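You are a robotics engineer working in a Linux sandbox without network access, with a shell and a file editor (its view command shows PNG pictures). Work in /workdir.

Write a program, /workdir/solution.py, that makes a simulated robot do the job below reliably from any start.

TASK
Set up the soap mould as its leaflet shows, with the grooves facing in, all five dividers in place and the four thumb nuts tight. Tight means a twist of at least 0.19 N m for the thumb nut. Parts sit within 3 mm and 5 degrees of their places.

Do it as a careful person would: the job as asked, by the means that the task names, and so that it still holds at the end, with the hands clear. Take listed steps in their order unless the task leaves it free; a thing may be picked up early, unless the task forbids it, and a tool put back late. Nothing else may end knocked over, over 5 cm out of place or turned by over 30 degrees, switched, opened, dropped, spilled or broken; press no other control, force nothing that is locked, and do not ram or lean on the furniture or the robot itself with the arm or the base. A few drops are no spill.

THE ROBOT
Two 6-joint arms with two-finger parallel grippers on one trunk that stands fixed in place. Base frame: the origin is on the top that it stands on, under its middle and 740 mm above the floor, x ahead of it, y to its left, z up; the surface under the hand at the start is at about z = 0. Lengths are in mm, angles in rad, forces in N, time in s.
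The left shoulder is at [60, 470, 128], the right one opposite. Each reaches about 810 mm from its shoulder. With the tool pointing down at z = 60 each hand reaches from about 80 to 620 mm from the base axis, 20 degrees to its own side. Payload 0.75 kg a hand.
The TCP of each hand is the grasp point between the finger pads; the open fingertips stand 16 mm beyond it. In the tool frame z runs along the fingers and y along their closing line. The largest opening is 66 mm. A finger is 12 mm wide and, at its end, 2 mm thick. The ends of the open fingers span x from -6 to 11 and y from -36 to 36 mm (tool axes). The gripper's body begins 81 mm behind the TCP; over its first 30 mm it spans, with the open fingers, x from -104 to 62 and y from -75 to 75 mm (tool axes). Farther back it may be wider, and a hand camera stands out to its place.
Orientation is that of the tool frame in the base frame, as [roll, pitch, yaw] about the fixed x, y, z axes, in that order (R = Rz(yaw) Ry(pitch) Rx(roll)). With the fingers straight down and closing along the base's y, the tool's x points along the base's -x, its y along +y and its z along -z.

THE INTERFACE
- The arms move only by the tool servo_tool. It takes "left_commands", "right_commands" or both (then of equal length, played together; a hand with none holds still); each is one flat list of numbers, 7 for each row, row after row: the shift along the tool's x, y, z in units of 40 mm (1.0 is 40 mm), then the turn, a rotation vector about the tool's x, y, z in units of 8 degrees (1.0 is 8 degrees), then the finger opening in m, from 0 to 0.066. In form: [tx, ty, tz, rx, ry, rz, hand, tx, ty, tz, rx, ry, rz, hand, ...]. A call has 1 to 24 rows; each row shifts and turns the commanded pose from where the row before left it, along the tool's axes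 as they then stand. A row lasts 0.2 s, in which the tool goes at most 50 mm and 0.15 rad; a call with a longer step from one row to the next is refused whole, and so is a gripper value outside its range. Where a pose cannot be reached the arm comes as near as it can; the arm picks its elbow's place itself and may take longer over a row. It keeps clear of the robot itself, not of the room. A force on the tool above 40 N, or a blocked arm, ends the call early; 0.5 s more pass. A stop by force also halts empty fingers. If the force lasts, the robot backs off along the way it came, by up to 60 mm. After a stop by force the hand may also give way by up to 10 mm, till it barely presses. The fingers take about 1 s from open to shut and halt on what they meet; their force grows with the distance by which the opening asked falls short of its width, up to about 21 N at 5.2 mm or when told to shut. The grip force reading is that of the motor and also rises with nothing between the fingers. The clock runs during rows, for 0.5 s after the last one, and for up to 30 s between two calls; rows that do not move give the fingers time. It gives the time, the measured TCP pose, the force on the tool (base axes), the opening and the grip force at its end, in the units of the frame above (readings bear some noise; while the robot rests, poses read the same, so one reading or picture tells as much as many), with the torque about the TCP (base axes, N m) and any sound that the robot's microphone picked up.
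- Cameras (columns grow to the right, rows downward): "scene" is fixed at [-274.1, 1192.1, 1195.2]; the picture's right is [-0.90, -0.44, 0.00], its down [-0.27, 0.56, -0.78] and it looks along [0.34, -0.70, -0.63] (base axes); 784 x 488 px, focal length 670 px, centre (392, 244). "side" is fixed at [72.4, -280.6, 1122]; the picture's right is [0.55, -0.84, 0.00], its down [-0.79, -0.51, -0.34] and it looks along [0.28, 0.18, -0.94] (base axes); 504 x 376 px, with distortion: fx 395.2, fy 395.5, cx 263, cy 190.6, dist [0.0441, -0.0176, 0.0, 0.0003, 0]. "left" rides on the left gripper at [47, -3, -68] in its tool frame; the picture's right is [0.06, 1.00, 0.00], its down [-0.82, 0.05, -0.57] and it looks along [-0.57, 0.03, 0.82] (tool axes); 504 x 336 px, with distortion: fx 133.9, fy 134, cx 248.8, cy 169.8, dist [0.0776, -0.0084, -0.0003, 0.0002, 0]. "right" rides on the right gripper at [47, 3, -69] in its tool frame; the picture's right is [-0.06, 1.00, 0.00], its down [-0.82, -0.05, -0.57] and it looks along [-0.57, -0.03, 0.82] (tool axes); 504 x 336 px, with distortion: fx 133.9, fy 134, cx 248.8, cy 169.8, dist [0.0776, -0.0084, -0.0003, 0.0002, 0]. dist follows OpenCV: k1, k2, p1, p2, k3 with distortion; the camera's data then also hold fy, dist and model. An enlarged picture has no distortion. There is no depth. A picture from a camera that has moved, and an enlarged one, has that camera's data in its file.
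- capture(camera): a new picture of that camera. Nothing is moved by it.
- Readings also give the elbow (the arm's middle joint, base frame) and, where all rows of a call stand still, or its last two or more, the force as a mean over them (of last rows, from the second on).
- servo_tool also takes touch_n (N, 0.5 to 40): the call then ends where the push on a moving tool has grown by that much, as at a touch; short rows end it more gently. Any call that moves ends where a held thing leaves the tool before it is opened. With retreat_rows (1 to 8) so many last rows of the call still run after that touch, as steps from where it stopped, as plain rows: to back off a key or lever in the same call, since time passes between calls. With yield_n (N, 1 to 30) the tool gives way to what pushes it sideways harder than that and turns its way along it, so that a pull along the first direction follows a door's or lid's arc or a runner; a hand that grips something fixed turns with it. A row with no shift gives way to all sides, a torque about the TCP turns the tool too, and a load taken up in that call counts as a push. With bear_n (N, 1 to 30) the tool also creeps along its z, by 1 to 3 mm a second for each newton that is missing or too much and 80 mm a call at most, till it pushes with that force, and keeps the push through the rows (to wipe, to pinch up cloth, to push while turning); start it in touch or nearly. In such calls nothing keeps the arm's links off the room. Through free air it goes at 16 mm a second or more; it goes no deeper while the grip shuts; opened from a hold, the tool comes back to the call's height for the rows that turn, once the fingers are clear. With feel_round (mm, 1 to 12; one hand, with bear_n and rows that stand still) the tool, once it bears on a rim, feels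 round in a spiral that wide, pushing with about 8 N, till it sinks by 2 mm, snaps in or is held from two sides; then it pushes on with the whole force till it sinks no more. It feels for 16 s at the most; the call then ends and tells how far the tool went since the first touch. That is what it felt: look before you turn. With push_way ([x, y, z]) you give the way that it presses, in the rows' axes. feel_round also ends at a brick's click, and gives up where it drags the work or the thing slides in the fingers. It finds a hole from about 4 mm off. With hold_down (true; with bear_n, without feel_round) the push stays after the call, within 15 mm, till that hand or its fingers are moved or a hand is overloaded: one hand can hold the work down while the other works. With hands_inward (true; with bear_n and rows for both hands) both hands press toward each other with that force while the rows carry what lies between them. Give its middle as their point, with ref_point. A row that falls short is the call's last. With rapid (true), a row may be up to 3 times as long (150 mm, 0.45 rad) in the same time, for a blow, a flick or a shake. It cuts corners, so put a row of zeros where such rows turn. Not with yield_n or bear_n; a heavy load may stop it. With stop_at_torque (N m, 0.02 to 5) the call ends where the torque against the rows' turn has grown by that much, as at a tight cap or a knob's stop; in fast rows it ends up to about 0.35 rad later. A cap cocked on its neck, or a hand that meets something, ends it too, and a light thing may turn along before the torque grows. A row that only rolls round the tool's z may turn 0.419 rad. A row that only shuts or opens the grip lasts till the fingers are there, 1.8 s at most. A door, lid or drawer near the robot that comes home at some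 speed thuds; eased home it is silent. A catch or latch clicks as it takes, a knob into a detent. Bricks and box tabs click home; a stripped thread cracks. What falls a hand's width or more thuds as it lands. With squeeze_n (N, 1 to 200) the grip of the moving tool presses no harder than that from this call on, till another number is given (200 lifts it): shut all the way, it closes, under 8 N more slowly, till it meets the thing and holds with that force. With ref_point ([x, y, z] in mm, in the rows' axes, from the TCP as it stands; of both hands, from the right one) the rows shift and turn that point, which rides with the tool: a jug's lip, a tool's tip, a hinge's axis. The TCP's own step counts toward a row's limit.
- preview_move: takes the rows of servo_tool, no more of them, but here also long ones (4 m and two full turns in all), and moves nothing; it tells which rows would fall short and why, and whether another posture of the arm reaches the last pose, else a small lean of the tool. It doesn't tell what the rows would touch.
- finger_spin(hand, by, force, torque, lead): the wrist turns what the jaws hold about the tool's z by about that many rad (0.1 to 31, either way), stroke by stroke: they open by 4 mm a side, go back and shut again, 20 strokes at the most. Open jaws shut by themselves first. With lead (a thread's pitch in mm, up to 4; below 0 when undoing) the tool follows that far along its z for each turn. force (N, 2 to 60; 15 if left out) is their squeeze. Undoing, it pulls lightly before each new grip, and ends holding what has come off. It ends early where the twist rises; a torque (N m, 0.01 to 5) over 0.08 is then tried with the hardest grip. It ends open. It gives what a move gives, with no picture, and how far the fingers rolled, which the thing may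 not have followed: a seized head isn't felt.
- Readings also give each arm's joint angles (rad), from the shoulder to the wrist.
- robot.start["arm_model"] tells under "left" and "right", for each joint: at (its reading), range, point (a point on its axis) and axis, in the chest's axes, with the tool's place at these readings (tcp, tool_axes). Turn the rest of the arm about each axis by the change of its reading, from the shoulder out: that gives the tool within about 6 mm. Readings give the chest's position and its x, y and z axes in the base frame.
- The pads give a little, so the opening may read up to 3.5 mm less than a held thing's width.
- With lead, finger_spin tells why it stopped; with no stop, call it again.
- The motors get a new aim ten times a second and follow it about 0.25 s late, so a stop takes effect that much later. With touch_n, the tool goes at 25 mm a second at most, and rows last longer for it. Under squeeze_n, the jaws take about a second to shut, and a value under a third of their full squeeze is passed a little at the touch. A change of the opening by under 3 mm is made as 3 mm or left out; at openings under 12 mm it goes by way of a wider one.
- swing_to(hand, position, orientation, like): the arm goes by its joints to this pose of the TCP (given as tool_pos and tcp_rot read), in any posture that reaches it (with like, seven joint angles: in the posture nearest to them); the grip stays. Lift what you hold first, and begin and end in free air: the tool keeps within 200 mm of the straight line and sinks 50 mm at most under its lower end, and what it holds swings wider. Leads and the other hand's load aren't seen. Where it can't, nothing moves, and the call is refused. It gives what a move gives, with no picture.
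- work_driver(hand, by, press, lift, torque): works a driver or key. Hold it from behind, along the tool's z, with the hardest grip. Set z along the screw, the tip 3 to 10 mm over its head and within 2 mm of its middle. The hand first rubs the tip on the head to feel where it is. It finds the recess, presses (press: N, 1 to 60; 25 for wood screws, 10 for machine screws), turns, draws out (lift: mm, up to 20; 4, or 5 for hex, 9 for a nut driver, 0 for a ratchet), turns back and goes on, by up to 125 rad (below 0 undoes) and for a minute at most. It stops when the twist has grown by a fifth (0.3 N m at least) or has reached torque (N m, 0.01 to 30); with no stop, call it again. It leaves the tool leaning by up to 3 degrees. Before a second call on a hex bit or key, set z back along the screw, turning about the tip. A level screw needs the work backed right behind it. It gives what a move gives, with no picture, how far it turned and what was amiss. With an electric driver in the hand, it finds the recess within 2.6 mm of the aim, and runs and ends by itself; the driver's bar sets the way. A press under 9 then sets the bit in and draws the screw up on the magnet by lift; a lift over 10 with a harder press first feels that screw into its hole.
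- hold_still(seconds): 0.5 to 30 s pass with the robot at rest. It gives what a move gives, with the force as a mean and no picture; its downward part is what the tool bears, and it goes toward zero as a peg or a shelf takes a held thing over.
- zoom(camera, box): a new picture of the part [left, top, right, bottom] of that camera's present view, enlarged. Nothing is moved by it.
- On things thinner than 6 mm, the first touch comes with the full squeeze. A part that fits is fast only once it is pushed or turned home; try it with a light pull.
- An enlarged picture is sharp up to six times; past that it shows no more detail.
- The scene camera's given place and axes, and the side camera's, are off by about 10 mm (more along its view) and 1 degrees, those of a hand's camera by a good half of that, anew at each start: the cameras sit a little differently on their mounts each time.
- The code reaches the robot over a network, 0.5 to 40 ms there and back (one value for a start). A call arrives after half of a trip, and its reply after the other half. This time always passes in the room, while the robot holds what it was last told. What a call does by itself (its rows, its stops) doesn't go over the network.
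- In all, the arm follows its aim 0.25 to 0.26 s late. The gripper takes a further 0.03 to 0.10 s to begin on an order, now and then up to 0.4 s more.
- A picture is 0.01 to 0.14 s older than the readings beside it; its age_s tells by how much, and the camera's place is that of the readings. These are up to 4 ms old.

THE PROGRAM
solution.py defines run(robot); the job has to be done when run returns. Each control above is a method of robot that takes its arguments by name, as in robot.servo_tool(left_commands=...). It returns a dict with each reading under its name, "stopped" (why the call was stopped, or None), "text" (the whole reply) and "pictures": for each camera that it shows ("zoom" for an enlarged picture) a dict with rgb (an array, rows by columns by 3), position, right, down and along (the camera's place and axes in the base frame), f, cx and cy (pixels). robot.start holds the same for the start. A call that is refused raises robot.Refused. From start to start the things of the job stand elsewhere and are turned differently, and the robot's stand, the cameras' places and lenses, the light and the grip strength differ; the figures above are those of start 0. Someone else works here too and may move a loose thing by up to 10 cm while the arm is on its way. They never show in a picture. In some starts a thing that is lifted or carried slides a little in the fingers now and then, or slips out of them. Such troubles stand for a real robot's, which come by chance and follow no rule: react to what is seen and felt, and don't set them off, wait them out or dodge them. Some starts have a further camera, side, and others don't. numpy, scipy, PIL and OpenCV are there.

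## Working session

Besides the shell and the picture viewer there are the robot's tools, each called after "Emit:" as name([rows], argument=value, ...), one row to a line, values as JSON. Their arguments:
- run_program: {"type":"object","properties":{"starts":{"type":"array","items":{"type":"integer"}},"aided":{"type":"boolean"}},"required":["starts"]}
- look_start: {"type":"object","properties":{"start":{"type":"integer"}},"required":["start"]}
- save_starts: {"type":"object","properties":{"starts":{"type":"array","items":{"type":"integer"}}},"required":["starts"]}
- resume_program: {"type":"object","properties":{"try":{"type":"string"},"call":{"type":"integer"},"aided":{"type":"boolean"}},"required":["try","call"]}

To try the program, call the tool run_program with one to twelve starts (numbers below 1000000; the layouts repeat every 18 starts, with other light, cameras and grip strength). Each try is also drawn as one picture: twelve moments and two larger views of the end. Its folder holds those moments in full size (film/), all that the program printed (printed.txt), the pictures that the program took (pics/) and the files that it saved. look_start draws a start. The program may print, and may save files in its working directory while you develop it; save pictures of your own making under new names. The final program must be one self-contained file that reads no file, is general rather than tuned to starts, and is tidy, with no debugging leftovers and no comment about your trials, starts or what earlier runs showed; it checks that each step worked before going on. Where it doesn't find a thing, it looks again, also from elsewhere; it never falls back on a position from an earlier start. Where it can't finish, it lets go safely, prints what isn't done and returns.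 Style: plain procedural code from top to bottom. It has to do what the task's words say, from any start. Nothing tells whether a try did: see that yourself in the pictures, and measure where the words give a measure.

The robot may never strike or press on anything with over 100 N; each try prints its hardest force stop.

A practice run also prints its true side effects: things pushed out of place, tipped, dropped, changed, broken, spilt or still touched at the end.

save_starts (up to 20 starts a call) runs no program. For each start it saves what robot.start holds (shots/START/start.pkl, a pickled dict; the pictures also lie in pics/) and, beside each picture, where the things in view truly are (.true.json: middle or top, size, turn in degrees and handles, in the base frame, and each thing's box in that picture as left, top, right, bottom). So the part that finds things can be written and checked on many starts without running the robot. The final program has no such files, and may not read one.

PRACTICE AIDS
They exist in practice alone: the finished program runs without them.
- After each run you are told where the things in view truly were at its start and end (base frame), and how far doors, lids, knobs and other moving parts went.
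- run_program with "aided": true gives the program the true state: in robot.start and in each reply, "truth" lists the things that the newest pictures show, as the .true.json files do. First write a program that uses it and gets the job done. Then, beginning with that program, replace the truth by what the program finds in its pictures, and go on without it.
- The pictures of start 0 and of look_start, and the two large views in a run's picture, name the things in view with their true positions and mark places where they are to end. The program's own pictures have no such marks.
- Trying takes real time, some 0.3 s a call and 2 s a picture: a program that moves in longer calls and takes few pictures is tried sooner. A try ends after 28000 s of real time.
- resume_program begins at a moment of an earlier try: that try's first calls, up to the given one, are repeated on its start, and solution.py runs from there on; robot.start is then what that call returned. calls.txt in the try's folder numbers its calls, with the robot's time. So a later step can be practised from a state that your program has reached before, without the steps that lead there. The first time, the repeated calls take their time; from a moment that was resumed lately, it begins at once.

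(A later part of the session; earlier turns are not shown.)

```bash
cd /workdir && cat src/a_geom.py src/b_shapes.py src/c_fit.py
```

```text
"""Sets up the soap mould: walls, dividers, lid, clamp bars and thumb nuts, in the leaflet's order.

The parts are found by fitting their shapes to the pictures, and the same fits calibrate cameras
and arms. All poses are 4 x 4 matrices in mm and rad; the origin is on the table under the
middle of the base plate as it is first found, with y along its long side.
"""
from itertools import product
from types import SimpleNamespace as Record

import cv2
import numpy as np
from scipy.spatial.transform import Rotation

# ---------------------------------------------------------------- poses

X, Y, Z = np.eye(3)
DEG = np.pi / 180
DOWN = np.diag([-1.0, 1, -1])


def norm(v):
    return np.sqrt(np.square(v).sum(-1))


def unit(v):
    return np.asarray(v, float) / (norm(v)[..., None] + 1e-12)


def ramp(value, zero, one):
    return np.clip((value - zero) / (one - zero), 0, 1)


def turn(rv):
    return cv2.Rodrigues(np.asarray(rv, float).reshape(3, 1))[0]


def rotvec(R):
    return Rotation.from_matrix(R).as_rotvec()


def swing(a, b):
    """The rotation vector that takes direction a to direction b."""
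    return unit(np.cross(a, b + (1e-7, 2e-7, 3e-7))) * np.arccos(np.clip(a @ b, -1, 1))


def pose(p=(0, 0, 0), R=np.eye(3)):
    T = np.eye(4)
    T[:3, :3], T[:3, 3] = R, p
    return T


def level(x, y, z, yaw=0):
    return pose((x, y, z), turn(yaw * DEG * Z))


def inv(T):
    return pose(-T[:3, :3].T @ T[:3, 3], T[:3, :3].T)


def apply(T, points):
    return np.asarray(points, float) @ T[:3, :3].T + T[:3, 3]


def shifted(T, d):
    return pose(T[:3, 3] + d, T[:3, :3])


def turned(T, rv, about):
    """T turned by the rotation vector rv about a point."""
    R = turn(rv)
    return pose(about + R @ (T[:3, 3] - about), R @ T[:3, :3])


def from_vec(v):
    return pose(v[:3], turn(v[3:]))


def to_vec(T):
    return np.r_[T[:3, 3], rotvec(T[:3, :3])]


def between(A, B, share):
    step = rotvec(A[:3, :3].T @ B[:3, :3])
    return pose(A[:3, 3] + share * (B[:3, 3] - A[:3, 3]), A[:3, :3] @ turn(share * step))


def gap(A, B):
    """Distance and angle between two poses."""
    return norm(A[:3, 3] - B[:3, 3]), norm(rotvec(A[:3, :3].T @ B[:3, :3]))


def tilt(T):
    return np.arccos(np.clip(T[2, 2], -1, 1))


# ---------------------------------------------------------------- the kit
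# A shape has edge points (place, tangent, the normals of the two faces), round shafts whose
# outline depends on the view, and boxes that stand for its bulk. A part's origin is its
# middle, with x along it and any grooves on its +y side.

MAT_TOP, PLATE_TOP, LID_TOP, ROD_TOP = 10, 26, 76, 102.6
ROD_X, ROD_Y = 75, 114
LONG_GROOVES, SHORT_GROOVES = (-54, 0, 54), (-23, 23)


def new_shape(colour, rough=0.15):
    return Record(colour=colour, rough=rough, edges=np.zeros((0, 4, 3)), shafts=[], boxes=[])


def add_line(shape, a, b, n1, n2):
    a, b = np.array(a, float), np.array(b, float)
    length = norm(b - a)
    trim = min(0.8, length / 4) / length
    t = np.linspace(trim, 1 - trim, int(2 * length) + 1)[:, None]
    rows = np.broadcast_arrays(a + t * (b - a), unit(b - a), unit(n1), unit(n2))
    shape.edges = np.concatenate([shape.edges, np.stack(rows, 1)])


def add_ring(shape, centre, radius, face, outward=1, undercut=0):
    t = np.linspace(0, 2 * np.pi, int(radius * 4 * np.pi), endpoint=False)[:, None]
    out = np.cos(t) * X + np.sin(t) * Y
    rows = np.broadcast_arrays(np.array(centre) + radius * out, np.cross(Z, out), face * Z,
                               unit(outward * out - undercut * face * Z))
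    shape.edges = np.concatenate([shape.edges, np.stack(rows, 1)])


def add_shaft(shape, x, y, radius, z0, z1, rings=(1, -1)):
    shape.shafts.append((x, y, radius, z0, z1))
    for face in rings:
        add_ring(shape, (x, y, z1 if face > 0 else z0), radius, face)
    for a, b in ((0.92, 0.37), (0.37, 0.92), (0.7, 0.7)):
        shape.boxes.append([(x - a * radius, y - b * radius, z0), (x + a * radius, y + b * radius, z1)])


def add_slab(shape, corners, half, gaps=()):
    """A board with these anticlockwise x-z corners; the level edges of its +y face have gaps."""
    points = np.array([(x, 0, z) for x, z in corners], float)
    ends = np.roll(points, -1, 0)
    normals = np.cross(Y, unit(ends - points))
    for a, b, n, before in zip(points, ends, normals, np.roll(normals, 1, 0)):
        add_line(shape, a - half * Y, a + half * Y, n, before)
        add_line(shape, a - half * Y, b - half * Y, n, -Y)
        cuts = [a[0], b[0]]
        if abs(n[2]) > 0.9:
            cuts = sorted(cuts + [x for g in gaps for x in g if min(cuts) < x < max(cuts)])
        for x0, x1 in zip(cuts[::2], cuts[1::2]):
            add_line(shape, (x0, half, a[2]), (x1, half, b[2]), n, Y)


def block_shape(colour, x, y, z0, z1):
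    shape = new_shape(colour)
    add_slab(shape, [(-x, z0), (x, z0), (x, z1), (-x, z1)], y)
    shape.boxes.append([(-x, -y, z0), (x, y, z1)])
    return shape


def wall_shapes(half, top, ears_up, grooves):
    shape, body, lap = new_shape("wood"), half - 16.5, 20.1 - top
    if ears_up:
        right, ear = [(body, -top), (body, lap), (half, lap), (half, top)], (lap, top)
    else:
        right, ear = [(half, -top), (half, lap), (body, lap), (body, top)], (-top, lap)
    add_slab(shape, right + [(-x, z) for x, z in right[::-1]], 8, [(g - 4.5, g + 4.5) for g in grooves])
    shape.boxes += [[(-body, -8, -top), (body, 8, top)], [(-half, -8, ear[0]), (half, 8, ear[1])]]
    for side in (-1, 1):
        add_ring(shape, (side * (half - 8), 0, ear[1]), 3.8, 1, -1)
        add_ring(shape, (side * (half - 8), 0, ear[0]), 3.8, -1, -1)
        for g in grooves:
            add_line(shape, (g + side * 4.5, 8, top), (g + side * 4.5, 2, top), Z, -side * X)
            add_line(shape, (g + side * 2.6, 8, -top), (g + side * 2.6, 8, top - 6), Y, -side * X)
    for g in grooves:
        add_line(shape, (g - 4.5, 2, top), (g + 4.5, 2, top), Z, Y)
    return [shape]


def divider_shapes(colour, half, slots, slots_up):
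    shape, side = new_shape(colour), [(4.6, 16), (2.6, 11), (2.6, -0.8)]
    corners = [(-half, -16), (half, -16), (half, 16)]
    for s in slots[::-1]:
        corners += [(s + x, z) for x, z in side] + [(s - x, z) for x, z in side[::-1]]
    corners.append((-half, 16))
    add_slab(shape, corners if slots_up else [(-x, -z) for x, z in corners], 2)
    shape.boxes.append([(-half, -2, -16), (half, 2, 16)])
    return [shape]


def bar_shapes():
    shape = block_shape("brown", 122, 8, -6, 6)
    for side in (-1, 1):
        for face in (-1, 1):
            add_ring(shape, (side * ROD_Y, 0, 6 * face), 3.8, face, -1)
    return [shape]


def lid_shapes():
    board, knob = block_shape("wood", 105, 83, -15.3, -5.6), new_shape("brown")
    board.boxes.append([(-100, -62, -21.5), (100, 62, -15.3)])
    add_shaft(knob, 0, 0, 11.7, -5.6, 13.5, rings=(-1,))
    add_shaft(knob, 0, 0, 14.3, 13.5, 21.5)
    return [board, knob]


def nut_shapes():
    shape = new_shape("black", rough=0.3)
    add_shaft(shape, 0, 0, 12.6, -2.9, 7.6, rings=(-1,))
    add_shaft(shape, 0, 0, 7.25, -8, -2.9, rings=(-1,))
    add_ring(shape, (0, 0, 8), 12, 1)
    add_ring(shape, (0, 0, 8), 3.3, 1, undercut=3)
    return [shape]


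def mat_shapes():
    shape = block_shape("grey", 180, 440, MAT_TOP - 0.2, MAT_TOP)
    shape.boxes.append([(-180, -440, 0), (180, 440, MAT_TOP)])
    return [shape]


def base_shapes():
    rods = new_shape("steel")
    for x in (-ROD_X, ROD_X):
        for y in (-ROD_Y, ROD_Y):
            add_shaft(rods, x, y, 2.95, PLATE_TOP, ROD_TOP - 2, rings=(-1,))
            add_ring(rods, (x, y, ROD_TOP), 2, 1)
    return [block_shape("white", 94.8, 133.8, 14.2, PLATE_TOP), rods]


SHAPES = {"long wall": wall_shapes(122, 20, False, LONG_GROOVES),
          "short wall": wall_shapes(83, 25, True, SHORT_GROOVES),
          "long divider": divider_shapes("blue", 111, LONG_GROOVES, True),
          "short divider": divider_shapes("yellow", 72, SHORT_GROOVES, False),
          "lid": lid_shapes(), "bar": bar_shapes(), "nut": nut_shapes(), "base": base_shapes(),
          "mat": mat_shapes(), "leaflet": [block_shape("white", 210, 1, -148, 148)]}
BOXES = {kind: np.array([box for shape in shapes for box in shape.boxes], float) for kind, shapes in SHAPES.items()}
HALF = {kind: boxes[:, 1].max(0) for kind, boxes in BOXES.items()}

# The leaflet's steps, with the places on the base where the parts of each kind end.
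JOB = {"long wall": [level(ROD_X, 0, 46.7, 90), level(-ROD_X, 0, 46.7, -90)],
       "short wall": [level(0, ROD_Y, 51.7, 180), level(0, -ROD_Y, 51.7, 0)],
       "long divider": [level(x, 0, 42.7, 90) for x in SHORT_GROOVES],
       "short divider": [level(0, y, 42.7) for y in LONG_GROOVES],
       "lid": [level(0, 0, 82.3, 90)],
       "bar": [level(x, 0, 82.8, 90) for x in (ROD_X, -ROD_X)],
       "nut": [level(x, y, 96.9) for x in (ROD_X, -ROD_X) for y in (ROD_Y, -ROD_Y)]}
# The heights above its place at which a part can catch on a rod's tip or an edge.
LEDGES = {"long wall": [76], "short wall": [56, 40, 20], "long divider": [50], "short divider": [40, 31, 15],
          "lid": [10], "bar": [26], "nut": [14]}
THREAD = 6      # how high above its place a nut rests before it is turned

# ---------------------------------------------------------------- fitting shapes to pictures
# Cameras and things hang on frames; a frame has a pose in its parent and a belief about it.

def new_frame(T, parent=None):
    return Record(T=T.copy(), parent=parent, mean=T.copy(), cov=np.eye(6))


def believe(frame, T, mm, degrees):
    """Expect the frame at T, give or take so much along and about its parent's axes."""
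    axes = np.kron(np.eye(2), T[:3, :3])
    sigma = np.r_[np.broadcast_to(mm, 3), np.broadcast_to(degrees, 3) * DEG]
    frame.T, frame.mean, frame.cov = T.copy(), T.copy(), axes.T @ np.diag(sigma ** 2) @ axes
    return frame


def chain(frame):
    return [frame] + chain(frame.parent) if frame else []


def world(frame):
    return world(frame.parent) @ frame.T if frame else np.eye(4)


def new_thing(kind, T):
    return Record(kind=kind, shapes=SHAPES[kind], frame=new_frame(T), place=None, shown=0, match=0)


def new_view(picture, frame, white, balls):
    """A picture with its camera's frame, and the balls (in that frame) that stand for the robot."""
    rgb = cv2.GaussianBlur((picture["rgb"] / white).astype(np.float32), (0, 0), 0.7)
    return Record(frame=frame, rgb=rgb, grain=float(np.median(norm(rgb[::4, 2::4] - rgb[::4, :-2:4]))) / 2,
                  f=picture["f"], centre=np.array([picture["cx"], picture["cy"]]) - 0.5,
                  size=np.array(rgb.shape[1::-1]), balls=balls[norm(balls[:, :3]) > balls[:, 3] + 3])


def looks_like(rgb, colour):
    """How much each pixel looks like that material, from 0 to 1."""
    red, green, blue = np.moveaxis(np.log(rgb + 6), -1, 0)
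    warm, deep, light = red - green, green - blue, (rgb[..., 0] + rgb[..., 1] + rgb[..., 2]) / 3
    hue, tint = warm / np.maximum(deep, 0.05), abs(warm + deep)
    if colour == "blue":
        return ramp(-warm - deep, 0.3, 0.55)
    if colour == "yellow":
        return ramp(deep, 0.45, 0.8) * ramp(hue, 0.48, 0.33)
    if colour == "wood":
        return ramp(deep, 0.15, 0.27) * ramp(hue, 0.2, 0.32) * ramp(hue, 0.95, 0.72) * ramp(light, 8, 25)
    if colour == "brown":
        return ramp(warm, 0.08, 0.18) * ramp(hue, 0.6, 0.85)
    if colour == "black":
        return ramp(light, 90, 45) * ramp(tint, 0.9, 0.5)
    return ramp(tint, 0.45, 0.25) * {"grey": ramp(light, 25, 45), "white": ramp(light, 50, 110), "steel": 0.8}[colour]


def project(view, points):
    local = apply(inv(world(view.frame)), points)
    return local[..., :2] / np.maximum(local[..., 2:], 1e-3) * view.f + view.centre


def sample(image, uv):
    uv = uv.astype(np.float32)
    return cv2.remap(image, uv[..., 0], uv[..., 1], cv2.INTER_LINEAR)


def hidden(view, points, things):
    """Which points the robot or the things hide from the view."""
    C = world(view.frame)
    local = apply(inv(C), points)
    depth = unit(local) @ view.balls[:, :3].T
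    inside = (view.balls[:, :3] ** 2).sum(1) - depth ** 2 < view.balls[:, 3] ** 2
    out = (inside & (depth > 0) & (depth < norm(local)[:, None])).any(1)
    for thing in things:
        back = inv(world(thing.frame))
        start = apply(back, C[:3, 3])
        ray = (apply(back, points) - start + 1e-9).T[:, None]
        low, high = (BOXES[thing.kind] + [[0.3], [-0.3]] - start).transpose(1, 2, 0)[..., None]
        near, far = np.minimum(low / ray, high / ray).max(0), np.maximum(low / ray, high / ray).min(0)
        out |= ((near < far) & (near < 1) & (far > 0)).any(0)
    return out


def outline(shape, eye):
    """All edge points of a shape for an eye in its own frame."""
    edges = [shape.edges]
    for x, y, radius, z0, z1 in shape.shafts:
        towards = (eye - (x, y, 0)) * (1, 1, 0)
        sine = min(radius / norm(towards), 0.99)
        z = np.arange(z0 + 0.8, z1 - 0.5, 0.5)[:, None]
        for side in (-1, 1):
            out = sine * unit(towards) + side * np.sqrt(1 - sine ** 2) * np.cross(Z, unit(towards))
            rows = (x, y, 0) + radius * out + z * Z, Z, out + unit(towards) / 4, out - unit(towards) / 4
            edges.append(np.stack(np.broadcast_arrays(*rows), 1))
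    return np.concatenate(edges)


def seen_edges(view, thing, shape, blockers):
    """The edge points of one of a thing's shapes that the view should show, 5 pixels apart."""
    T = world(thing.frame)
    eye = apply(inv(T), world(view.frame)[:3, 3])
    edges = outline(shape, eye)
    facing = np.einsum("nkj,nj->nk", edges[:, 2:], unit(eye - edges[:, 0]))
    points = apply(T, edges[:, 0])
    uv = project(view, points)
    along = project(view, points + 0.5 * edges[:, 1] @ T[:3, :3].T) - uv
    keep = np.flatnonzero((facing.max(1) > 0.03) & (uv > 3).all(1) & (uv < view.size - 4).all(1))
    keep = keep[np.diff(np.cumsum(norm(along[keep])) // 5, prepend=-1) > 0]
    keep = keep[~hidden(view, points[keep], blockers)]
    points, uv = points[keep], uv[keep]
    normal = unit(along[keep])[:, ::-1] * (1, -1)
    outward = project(view, points + 0.1 * edges[keep, 2:].sum(1) @ T[:3, :3].T) - uv
    normal *= np.where((normal * outward).sum(1) < 0, -1, 1)[:, None]
    return Record(points=points, uv=uv, normal=normal, rim=facing[keep].min(1) < 0.03, colour=shape.colour)


def edge_slopes(view, thing, seen, free):
    """How far each edge point moves along its normal as the free frames move."""
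    C = world(view.frame)
    local = apply(inv(C), seen.points)
    pull = np.c_[seen.normal, -(seen.normal * local[:, :2]).sum(1) / local[:, 2]] * view.f / local[:, 2:]
    pull = pull @ C[:3, :3].T
    columns = []
    for frame in free:
        sign = any(f is frame for f in chain(thing.frame)) - any(f is frame for f in chain(view.frame))
        W = world(frame)
        columns += [sign * pull @ W[:3, :3], sign * np.cross(seen.points - W[:3, 3], pull) @ W[:3, :3]]
    return np.hstack(columns)


def edge_candidates(view, seen, reach):
    """For each edge point the best picture edges along its normal: offsets and merits."""
    widest = int(reach.max()) + 3
    steps = np.arange(-widest, widest + 1)
    uv = seen.uv[:, None] + steps[:, None] * seen.normal[:, None]
    side = 1.5 * seen.normal[:, None, ::-1] * (1, -1)
    left, middle, right = (sample(view.rgb, uv + k * side) for k in (-1, 0, 1))
    strip = (left + middle + right) / 3
    slope = np.gradient(strip, axis=1)
    across, along = norm(slope), norm(right - left) / 3
    merit = np.clip(across - 1.5 * along - view.grain, 0, None) / (across + 0.008 * strip.sum(-1) + 0.6)
    own = looks_like(strip, seen.colour)
    inner, outer = np.roll(own, 2, 1), np.roll(own, -2, 1)
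    merit *= np.where(seen.rim[:, None], (0.1 + 0.9 * inner) * (1 - 0.5 * outer), 0.1 + 0.6 * np.minimum(inner, outer))
    if seen.colour in ("white", "black"):
        brighter_outside = slope.sum(-1) > 0
        merit *= np.where(seen.rim[:, None] & (brighter_outside == (seen.colour == "white")), 0.2, 1)
    before, after = np.roll(across, 1, 1), np.roll(across, -1, 1)
    merit *= (across > before) & (across >= after) & (abs(steps) <= reach[:, None])
    offset = steps + 0.5 * (after - before) / np.maximum(2 * across - before - after, 1e-9)
    best = np.argsort(-merit * np.exp(-(steps / reach[:, None]) ** 2), 1)[:, :5]
    return np.clip(np.take_along_axis(offset, best, 1), -widest, widest), np.take_along_axis(merit, best, 1)


def solve_edges(slopes, offsets, merits, blur, weight, info, away, starts, widths):
    """Robust linear fit from several starts; returns the best step, its information and its support."""
    steps, rows = starts, slopes * np.sqrt(weight)[:, None]
    outer = (rows[:, :, None] * rows[:, None]).reshape(len(rows), -1)
    for width in widths:
        sigma = np.hypot(blur, width)
        miss = offsets - (steps @ slopes.T)[..., None]
        like = merits * np.exp(-0.5 * (miss / sigma[:, None]) ** 2)
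        share = like / (like.sum(-1, keepdims=True) + 0.15) / sigma[:, None] ** 2
        H = (share.sum(-1) @ outer).reshape(-1, *info.shape) + info
        pull = ((share * miss).sum(-1) * weight) @ slopes - (steps + away) @ info
        steps = steps + np.linalg.solve(H, pull[..., None])[..., 0]
    miss = offsets - (steps @ slopes.T)[..., None]
    support = (merits * np.exp(-0.5 * (miss / (1.5 * blur[:, None])) ** 2)).max(-1)
    score = 3 * support @ weight - 0.5 * (((steps + away) @ info) * (steps + away)).sum(1)
    best = np.argmax(score)
    return steps[best], H[best], support[best]


def fit(views, things, free, blockers, tries=24, rounds=3):
    """Move the free frames till the things' edges lie on those in the views.

    Leaves each free frame's uncertainty in .spread, and on each thing how many edge
    points were in view (.shown) and how well the pictures bore them out (.match).
    """
    info = np.zeros((6 * len(free),) * 2)
    for k, frame in enumerate(free):
        info[6 * k:6 * k + 6, 6 * k:6 * k + 6] = np.linalg.inv(frame.cov)
    cov = prior = np.linalg.inv(info)
    rng = np.random.default_rng(0)
    for n in range(rounds):
        found = []
        for view in views:
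            for k, thing, shape in [(k, thing, shape) for k, thing in enumerate(things) for shape in thing.shapes]:
                seen = seen_edges(view, thing, shape, blockers)
                if len(seen.uv) >= 3:
                    slopes = edge_slopes(view, thing, seen, free)
                    sigma = np.sqrt(((slopes @ (cov + prior / 30 ** n)) * slopes).sum(1))
                    offsets, merits = edge_candidates(view, seen, np.clip(2.5 * sigma + 3, 3, 60))
                    blur = np.hypot(0.6, shape.rough * view.f / norm(seen.points - world(view.frame)[:3, 3]))
                    weight = np.full(len(blur), 0.4 / np.sqrt(1 + len(blur) / 80))
                    found.append((slopes, offsets, merits, blur, weight, np.minimum(sigma, 25), np.full(len(blur), k)))
        if not found:
            support = owner = np.zeros(0)
            break
        slopes, offsets, merits, blur, weight, sigma, owner = map(np.concatenate, zip(*found))
        away = np.concatenate([to_vec(inv(frame.mean) @ frame.T) for frame in free])
        starts = rng.standard_normal((tries if n == 0 else 1, len(info))) @ np.linalg.cholesky(prior).T
        starts[0] = 0
        widths = [sigma * s for s in (0.6, 0.5, 0.4, 0.3, 0.2, 0.15, 0.1, 0.05, 0.02, 0, 0)]
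        step, H, support = solve_edges(slopes, offsets, merits, blur, weight, info, away, starts, widths)
        cov = np.linalg.inv(H)
        for k, frame in enumerate(free):
            frame.T = frame.T @ from_vec(step[6 * k:6 * k + 6])
    for k, frame in enumerate(free):
        frame.spread = cov[6 * k:6 * k + 6, 6 * k:6 * k + 6]
    for k, thing in enumerate(things):
        thing.shown = int((owner == k).sum())
        thing.match = float(support[owner == k].sum() / max(thing.shown, 1))
```

```bash
cd /workdir && cat src/d_arm.py src/e_look.py
```

```text
# ---------------------------------------------------------------- the arms

UPPER_ARM, FOREARM, HAND = np.array([60.0, 0, 300]), 300, 200
JOINT_LOW, JOINT_HIGH = np.array([(-2.0, -1.5, 0.3, -2.4, 0.2, -2.93), (2.0, 1.2, 2.9, 2.4, 2.15, 2.93)])
SPAN = 603                                        # farthest that the wrist is taken from the shoulder
SAG = np.array([0, 20, 11, 0, 0, 0]) / 1000       # how far the joints hang below their command
PLAY = np.array([4, 12, 4.5, 2.5, 1, 5]) / 1000   # how far friction makes them trail it
PAD = np.array([3.0, 0, 13])                      # where the fingers touch, in the tool frame
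# An arm's errors: the pose of its stand, the zeros of its joints, the give of two of them, and a
# small remainder at the tool that holds only near the present pose.
ARM_SPREAD = np.r_[[10] * 3, [0.012] * 3, [0.05] * 6, [0.008] * 2, [0.7] * 3, [0.0025] * 3]

cell = Record(robot=None, reading=None, arms=[], cameras=[], things=[], base=None, mat=None, surveys=0, failed=[])


def forward(q):
    upper = turn(q[0] * Z) @ turn(q[1] * Y)
    fore = upper @ turn(q[2] * Y)
    R = fore @ turn(q[3] * Z) @ turn(q[4] * Y) @ turn(q[5] * Z)
    return pose(upper @ UPPER_ARM + FOREARM * fore[:, 2] + HAND * R[:, 2], R)


def wrist_of(T):
    return T[..., :3, 3] - HAND * T[..., :3, 2]


def inverse(T):
    """Joint angles for one tool pose or an array of them, given from the shoulder."""
    wrist, upper, crook = wrist_of(T), norm(UPPER_ARM), np.arctan2(UPPER_ARM[0], UPPER_ARM[2])
    x, y, z = np.moveaxis(wrist, -1, 0)
    bend = np.arccos(np.clip((norm(wrist) ** 2 - upper ** 2 - FOREARM ** 2) / (2 * upper * FOREARM), -1, 1))
    lift = np.arctan2(np.hypot(x, y), z) - np.arctan2(FOREARM * np.sin(bend), upper + FOREARM * np.cos(bend))
    heading = np.arctan2(y, x)
    fore = Rotation.from_euler("ZY", np.stack([heading, lift + bend], -1).reshape(-1, 2)).as_matrix()
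    W = fore.transpose(0, 2, 1).reshape(T[..., :3, :3].shape) @ T[..., :3, :3]
    return np.stack([heading, lift - crook, bend + crook, np.arctan2(W[..., 1, 2], W[..., 0, 2]),
                     np.arccos(np.clip(W[..., 2, 2], -1, 1)), np.arctan2(W[..., 2, 1], -W[..., 2, 0])], -1)


def joint_errors(q, error):
    give = np.zeros_like(q)
    give[..., 1], give[..., 2] = np.sin(q[..., 1]) * error[12], np.sin(q[..., 1] + q[..., 2]) * error[13]
    return error[6:12] + give


def tool_at(arm, q, error):
    """Where the tool truly is at these joint readings."""
    return arm.root @ from_vec(error[:6]) @ forward(q + joint_errors(q, error)) @ from_vec(error[14:])


def joints_for(arm, T):
    """The joint readings at which the tool truly is at T."""
    q = inverse(inv(arm.root @ from_vec(arm.error[:6])) @ T @ inv(from_vec(arm.error[14:])))
    return q - joint_errors(q, arm.error)


def shoulder_of(arm):
    return apply(arm.root, arm.error[:3])


def read_pose(reading, name):
    return pose(reading[name + "_tool_pos"], Rotation.from_euler("xyz", reading[name + "_tcp_rot"]).as_matrix())


def camera_pose(picture):
    axes = np.array([picture["right"], picture["down"], picture["along"]]).T
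    return pose(picture["position"], Rotation.from_matrix(axes).as_matrix())


def new_arm(start, name):
    shoulder = np.add(start["arm_model"][name]["point"][1], start["chest position"])
    tool, picture = read_pose(start, name), start["pictures"][name]
    q = inverse(shifted(tool, -shoulder))
    arm = Record(name=name, shoulder=shoulder, root=pose(shoulder), q=q, sent=forward(q - SAG), way=np.zeros(6),
                 error=np.zeros(20), cov=np.diag(ARM_SPREAD ** 2), frame=new_frame(tool), opening=66, width=66,
                 load=None, parked=False)
    arm.camera = new_camera(name, picture, new_frame(inv(tool) @ camera_pose(picture), arm.frame))
    return arm


def new_camera(name, picture, frame):
    return Record(name=name, frame=frame, lens=picture, white=np.ones(3))


def note_reading(reading):
    cell.reading = reading
    for arm in cell.arms:
        q = inverse(shifted(read_pose(reading, arm.name), -arm.shoulder))
        moved = abs(q - arm.q).sum()
        if moved > 0.001:
            fade = np.r_[np.ones(14), np.full(6, 0.9 * np.exp(-moved / 0.5))]
            arm.error, arm.cov = arm.error * fade, arm.cov * np.outer(fade, fade) + np.diag((1 - fade ** 2) * ARM_SPREAD ** 2)
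        arm.q, arm.width = q, reading[arm.name + "_width"]
        arm.frame.T = tool_at(arm, q, arm.error)


def expect_tool(arm):
    """Set the belief about the tool's frame from the calibration; returns how its errors act on it."""
    T = arm.frame.T = arm.frame.mean = tool_at(arm, arm.q, arm.error)
    slopes = np.array([to_vec(inv(T) @ tool_at(arm, arm.q, arm.error + d)) for d in 1e-5 * np.eye(20)]).T / 1e-5
    arm.frame.cov = slopes @ arm.cov @ slopes.T
    return slopes


def learn(arm, slopes):
    """Take a fit of the tool's frame into the calibration."""
    frame = arm.frame
    gain = arm.cov @ slopes.T @ np.linalg.inv(frame.cov)
    step = gain @ to_vec(inv(frame.mean) @ frame.T)
    arm.error = arm.error + step
    arm.cov = arm.cov - gain @ (frame.cov - frame.spread) @ gain.T + np.diag((0.06 * step) ** 2)
    arm.error[14:] += to_vec(inv(tool_at(arm, arm.q, arm.error)) @ frame.T)


# ---------------------------------------------------------------- keeping clear
# The robot is a set of balls (x, y, z, radius); the things are their boxes.

def finger_balls():
    balls = []
    for back in (1, 3, 5.5, 8.5, 12, 16, 21, 27, 34, 42, 51, 61, 72):
        wide = min(back, 62)
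        radius, low, high = 1 + 0.18 * wide, -1.8 - 0.42 * wide, 8.5 + 0.3 * wide
        for x in np.linspace(low + radius, high - radius, 4):
            balls.append((x, 0.08 * wide + radius, 16 - back, radius))
    return np.array(balls)


FINGER = finger_balls()
BODY = np.array([(50, 0, -80, 16), (-82, 0, -106, 26), (-50, 0, -130, 25), (0, 0, -150, 42), (0, 0, -200, 40)]
                + [(x, y, -103, 22) for x in (-10, 10) for y in (-56, -28, 0, 28, 56)], float)


def moved_balls(T, balls):
    return np.c_[apply(T, balls[:, :3]), balls[:, 3]]


def hand_balls(opening):
    finger = FINGER + (0, opening / 2, 0, 0)
    return np.vstack([finger, finger * (1, -1, 1, 1), BODY])


def link_balls(arm, T):
    q = inverse(inv(arm.root) @ T)
    elbow = apply(arm.root, turn(q[0] * Z) @ turn(q[1] * Y) @ UPPER_ARM)
    shoulder = shoulder_of(arm)
    points = np.vstack([np.linspace(wrist_of(T), elbow, 8), np.linspace(elbow, shoulder, 8), [shoulder - 70 * Z]])
    return np.c_[points, [32] * 15 + [55, 90]]


def robot_balls(arms):
    return np.vstack([balls for arm in arms for balls in
                      (moved_balls(arm.frame.T, hand_balls(arm.width)), link_balls(arm, arm.frame.T))])


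def body_balls(kind):
    """Points along the edges of a part's boxes."""
    points = []
    for low, high in BOXES[kind]:
        grid = np.stack(np.meshgrid(*[np.linspace(a, b, int((b - a) / 12) + 2) for a, b in zip(low, high)]), -1).reshape(-1, 3)
        points += list(grid[(np.isclose(grid, low) | np.isclose(grid, high)).sum(1) >= 2])
    return np.c_[points, np.zeros(len(points))]


BULK = {kind: body_balls(kind) for kind in JOB}


def clearance(balls, things):
    """The least gap between the balls and the things or the table."""
    least = (balls[:, 2] - balls[:, 3]).min()
    for thing in things:
        local = apply(inv(world(thing.frame)), balls[:, :3])[:, None]
        beyond = np.maximum(BOXES[thing.kind][:, 0] - local, local - BOXES[thing.kind][:, 1])
        distance = norm(np.maximum(beyond, 0)) + np.minimum(beyond.max(-1), 0)
        least = min(least, (distance.min(1) - balls[:, 3]).min())
    return least


def ball_gap(a, b):
    return (norm(a[:, None, :3] - b[:, :3]) - a[:, None, 3] - b[:, 3]).min()


def other_arm(arm):
    return cell.arms[arm is cell.arms[0]]


def others(thing):
    return [other for other in cell.things if other is not thing]


def room_at(arm, T):
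    """The clearance that the hand, its load and the forearm would have at T."""
    balls = np.vstack([moved_balls(T, hand_balls(arm.width if arm.load else arm.opening)), link_balls(arm, T)[:6]])
    if arm.load:
        balls = np.vstack([balls, moved_balls(T @ arm.load.frame.T, BULK[arm.load.kind])])
    return min(clearance(balls, others(arm.load)), ball_gap(balls, robot_balls([other_arm(arm)])))


# ---------------------------------------------------------------- moving

def send(arm, commands, **options):
    """Play rows through these commanded poses; tells whether they all ran."""
    rows = []
    for T in commands:
        whole, start = to_vec(inv(arm.sent) @ T), arm.sent
        count = int(max(norm(whole[:3]) / 45, norm(whole[3:]) / (0.14 if norm(whole[:5]) > 1e-8 else 0.41))) + 1
        for k in range(count):
            next_pose = between(start, T, (k + 1) / count)
            step, arm.sent = to_vec(inv(arm.sent) @ next_pose), next_pose
            rows.append([*step[:3] / 40, *step[3:] / (8 * DEG), arm.opening / 1000])
    arm.parked = False
    for k in range(0, len(rows), 24):
        flat = [round(float(value), 6) for row in rows[k:k + 24] for value in row]
        note_reading(cell.robot.servo_tool(**{arm.name + "_commands": flat}, **options))
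        if cell.reading["stopped"]:
            print("   STOPPED", cell.reading["stopped"], cell.reading[arm.name + "_wrist_force"], arm.frame.T[:3, 3])  #D
            arm.sent, arm.way = forward(arm.q), np.zeros(6)
            return False
    return True


def resync(arm, trust=(0.8, 0.8, 0.7, 0.6, 0.6, 0.7)):
    """Infer the commanded pose from the readings of an arm that came to rest in free air."""
    inferred = arm.q + arm.way * PLAY - SAG
    doubt = np.clip((inverse(arm.sent) - inferred) * (1 - np.array(trust)), -0.002, 0.002)
    arm.sent = forward(inferred + doubt)


def drive(arm, path, **options):
    """Take the tool along true poses, leading each joint by its friction."""
    commands, last = [], arm.q
    for q in np.clip(joints_for(arm, np.array(path)), JOINT_LOW - 0.06, JOINT_HIGH + 0.06):
        arm.way, last = np.where(abs(q - last) > 0.0008, np.sign(q - last), arm.way), np.where(abs(q - last) > 0.0008, q, last)
        commands.append(forward(q + arm.way * PLAY - SAG))
    return send(arm, commands + commands[-1:], **options)


def in_reach(arm, T):
    """T, drawn in toward the shoulder as far as is needed to reach it."""
    wrist = wrist_of(T) - shoulder_of(arm)
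    excess = norm(wrist[:2]) - np.sqrt(max(SPAN ** 2 - wrist[2] ** 2, 0))
    return shifted(T, -max(excess, 0) * unit(wrist * (1, 1, 0)))


def straight(A, B, step):
    """Poses on the straight line from A to B."""
    distance, angle = gap(A, B)
    count = int(max(distance / step, angle / 0.11)) + 1
    return [between(A, B, (k + 1) / count) for k in range(count)]


def follow(arm, path):
    """Go along a path through free air; tells whether the tool got to its end."""
    path = [in_reach(arm, T) for T in path]
    done = drive(arm, path)
    if done:
        resync(arm)
    distance, angle = gap(arm.frame.T, path[-1])
    print("      move" if len(path) < 14 else "      travel", (arm.frame.T[:3, 3] - path[-1][:3, 3]).round(1), round(angle / DEG, 2), "MISSED" * (not (distance < 20 and angle < 0.15)))  #D
    return done and distance < 20 and angle < 0.15


def move(arm, T, step=12):
    return follow(arm, straight(arm.frame.T, T, step))


def right_wrist(arm):
    """Bring a wrist that has turned over back to its usual posture, well above everything."""
    if cell.reading[arm.name + "_joint angles"][5] < 0:
        print("   FLIPPED")  #D
        rise(arm, max(220 - arm.frame.T[2, 3], 10))
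        T, q = shifted(forward(arm.q), arm.shoulder), arm.q
        note_reading(cell.robot.swing_to(
            hand=arm.name, position=T[:3, 3].tolist(), orientation=Rotation.from_matrix(T[:3, :3]).as_euler("xyz").tolist(),
            like=[float(angle) for angle in (-q[0], q[1], 0, q[2], -q[3], q[4], -q[5])]))
        arm.sent, arm.way = forward(arm.q), np.zeros(6)


def travel(arm, T):
    """Go up, across by the joints as low as the things allow, and down to T."""
    right_wrist(arm)
    A = arm.frame.T
    for height in max(A[2, 3], T[2, 3]) + np.arange(0, 200, 10):
        up, over = (in_reach(arm, shifted(P, (height - P[2, 3]) * Z)) for P in (A, T))
        ends = joints_for(arm, np.array([up, over]))
        count = int(max(gap(up, over)[0] / 24, abs(ends[1] - ends[0]).max() / 0.11)) + 2
        across = [tool_at(arm, q, arm.error) for q in np.linspace(*ends, count)]
        if all(room_at(arm, P) > 16 for P in across):
            break
    return follow(arm, straight(A, up, 16) + across[1:] + straight(over, T, 12))


def rise(arm, height):
    return move(arm, shifted(arm.frame.T, height * Z), 6)


def nudge(arm, T):
    """Bring the fingers sideways onto T by the wrist alone, whose joints have little friction."""
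    off = np.clip(apply(inv(arm.frame.T), T[:3, 3]), -5, 5)
    send(arm, [arm.sent @ turned(np.eye(4), np.cross(Z, off) / HAND, -HAND * Z)] * 2)


def roll(arm, by, step, **options):
    """Turn the hand about its own axis, by so much in each row."""
    angles = np.linspace(0, by, int(abs(by) / step) + 2)[1:]
    return send(arm, [arm.sent @ pose(R=turn(angle * Z)) for angle in [*angles, by]], **options)


def set_opening(arm, opening):
    if opening != arm.opening:
        arm.opening = opening
        send(arm, [arm.sent] * 3)


def park(arm, higher=0):
    if higher or not arm.parked:
        side = np.sign(arm.shoulder[1])
        arm.parked = travel(arm, arm.root @ pose((210 - higher / 2, -30 * side, 80 + higher), DOWN))


# ---------------------------------------------------------------- looking

def snap(camera, centre=None, times=1):
    """A view from the camera, enlarged about a point of the cell."""
    lens, back = camera.lens, inv(world(camera.frame))
    size = np.array(lens["rgb"].shape[1::-1])
    middle, half = size / 2, size / 2 / times
    if centre is not None:
        local = apply(back, centre)
        flat = local[:2] / max(local[2], 1)
        bulge = np.polyval([*lens.get("dist", (0, 0))[1::-1], 1], min(flat @ flat, 4))
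        middle = np.clip((lens["cx"], lens["cy"]) + lens["f"] * flat * bulge, half, size - half)
    reply = cell.robot.zoom(camera=camera.name, box=[*map(float, middle - half), *map(float, middle + half)])
    balls = moved_balls(back, robot_balls(cell.arms)) * (1, 1, 1, 1 if camera.frame.parent else 1.45)
    return new_view(reply["pictures"]["zoom"], camera.frame, camera.white, balls)


def snap_across(camera, centre, width):
    """A view that shows about so many mm around a point."""
    span = camera.lens["rgb"].shape[0] / camera.lens["f"] * norm(centre - world(camera.frame)[:3, 3])
    return snap(camera, centre, np.clip(span / width, 1, 6))


def pinned(views):
    """These views, no longer riding on the hand that took them."""
    frame = new_frame(world(views[0].frame))
    for view in views:
        view.frame = frame
    return views


def landmarks():
    """The base and the parts that are in place on it."""
    return [cell.base] + [thing for thing in cell.things if thing.place and thing.kind != "nut"]


def borne_out(things):
    """The share of these things' edges that the last fit found."""
    return sum(thing.match * thing.shown for thing in things) / max(sum(thing.shown for thing in things), 60)


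def expect_base(mm):
    """The base is loose on the mat, and may have slid by about so much."""
    return believe(cell.base.frame, cell.base.frame.T, (mm, mm, 0.01), (0.002, 0.002, 0.3 * mm))


def balance_white(camera, view):
    plate = np.array([(x, y, PLATE_TOP) for x in range(-80, 81, 10) for y in range(-120, 121, 10)], float)
    uv = project(view, plate[~hidden(view, plate, [])])
    uv = uv[((uv > 1) & (uv < view.size - 2)).all(1)]
    if len(uv) > 40:
        white = np.median(sample(view.rgb, uv[None])[0], 0) * camera.white
        camera.white = white / white.mean()


def locate_hand(arm, views, marks, tries=8):
    """Fit the hand's pose to the fixed things in its views, and learn from that."""
    slopes = expect_tool(arm)
    fit(views, marks, [arm.frame], cell.things, tries)
    good = borne_out(marks) > 0.2
    show("hand", arm, views, marks)  #D
    if good:
        learn(arm, slopes)
    else:
        arm.frame.T = arm.frame.mean
    return good


def finger_thing(arm, side):
    shape, tip = new_shape("black"), arm.width / 2
    add_line(shape, (8.5, side * (tip + 1.2), 15.4), (14.4, side * (tip + 15), -15), X, (-0.3, side, 0.6))
    add_line(shape, (-1.6, side * (tip - 0.1), 15.4), (-20.2, side * (tip + 5.1), -35), (0.4, -side, 0), -X)
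    add_line(shape, (6.5, side * (tip - 0.1), 15.4), (-1.6, side * (tip - 0.1), 15.4), (0, -side, -0.2), Z)
    return Record(shapes=[shape], frame=arm.frame)


def locate_camera_on_hand(arm):
    """Find how the camera sits on the hand, from the fingers' edges at two openings."""
    mount = believe(arm.camera.frame, arm.camera.frame.T, 5, 0.6)
    for opening in (66, 26, 66):
        set_opening(arm, opening)
        view, fingers = snap(arm.camera, apply(arm.frame.T, (0, 0, 0)), 2), [finger_thing(arm, side) for side in (-1, 1)]
        view.balls = view.balls[:0]
        fit([view], fingers, [mount], [], 40)
        print("mount", arm.name, to_vec(inv(mount.mean) @ mount.T) / np.r_[1, 1, 1, DEG, DEG, DEG], [round(f.match, 2) for f in fingers])  #D
        if min(finger.match for finger in fingers) > 0.25:
            mount.mean, mount.cov = mount.T, 2 * mount.spread
        mount.T = mount.mean


def hand_pose(x, y, z, facing, lean=0):
    """Fingers down, the camera looking toward `facing` and the fingers tipped that way by `lean` (degrees)."""
    return pose((x, y, z), turn(facing * DEG * Z) @ DOWN @ turn(-lean * DEG * Y))


def calibrate(arm):
    """Look at the base from several sides, to learn where the hand truly is."""
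    side, base = np.sign(arm.shoulder[1]), landmarks()
    for k, (x, y, z, facing, lean) in enumerate([(-20, 110, 190, -90, 0), (-60, 50, 170, 0, 10), (70, 110, 170, -160, 0),
                                                 (0, 20, 180, -100, -25), (110, 120, 160, -80, 20)]):
        travel(arm, hand_pose(x, side * y, z, side * facing, lean))
        if k == 0:
            locate_camera_on_hand(arm)
        view = snap(arm.camera)
        if locate_hand(arm, [view], base, 60 if k < 2 else 16) and k == 0:
            balance_white(arm.camera, view)


def survey(arm):
    """Views from above of the arm's half of the mat, from other places each time."""
    side, views = np.sign(arm.shoulder[1]), []
    out, along, facing = [(0, 0, 0), (40, 30, 25), (-60, -30, -25), (20, 80, 60), (-30, -70, -60)][cell.surveys % 5]
    set_opening(arm, 66)
    for x, y in ((140, 150), (150, 350), (-20, 350), (-20, 190)):
        travel(arm, hand_pose(x + out, side * (y + along), 210, side * facing))
        taken = [snap(arm.camera)] + [snap(arm.camera, apply(world(arm.camera.frame), (u, -60, 100)), 2) for u in (-80, 80)]
        locate_hand(arm, taken[:1], landmarks() + [cell.mat])
        views += pinned(taken)
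    park(arm)
    return views


def overview():
    """Views of the whole mat from the fixed cameras."""
    return [snap_across(camera, np.array([70, y, 20.0]), 520) for camera in cell.cameras for y in (-330, 0, 330)]
```

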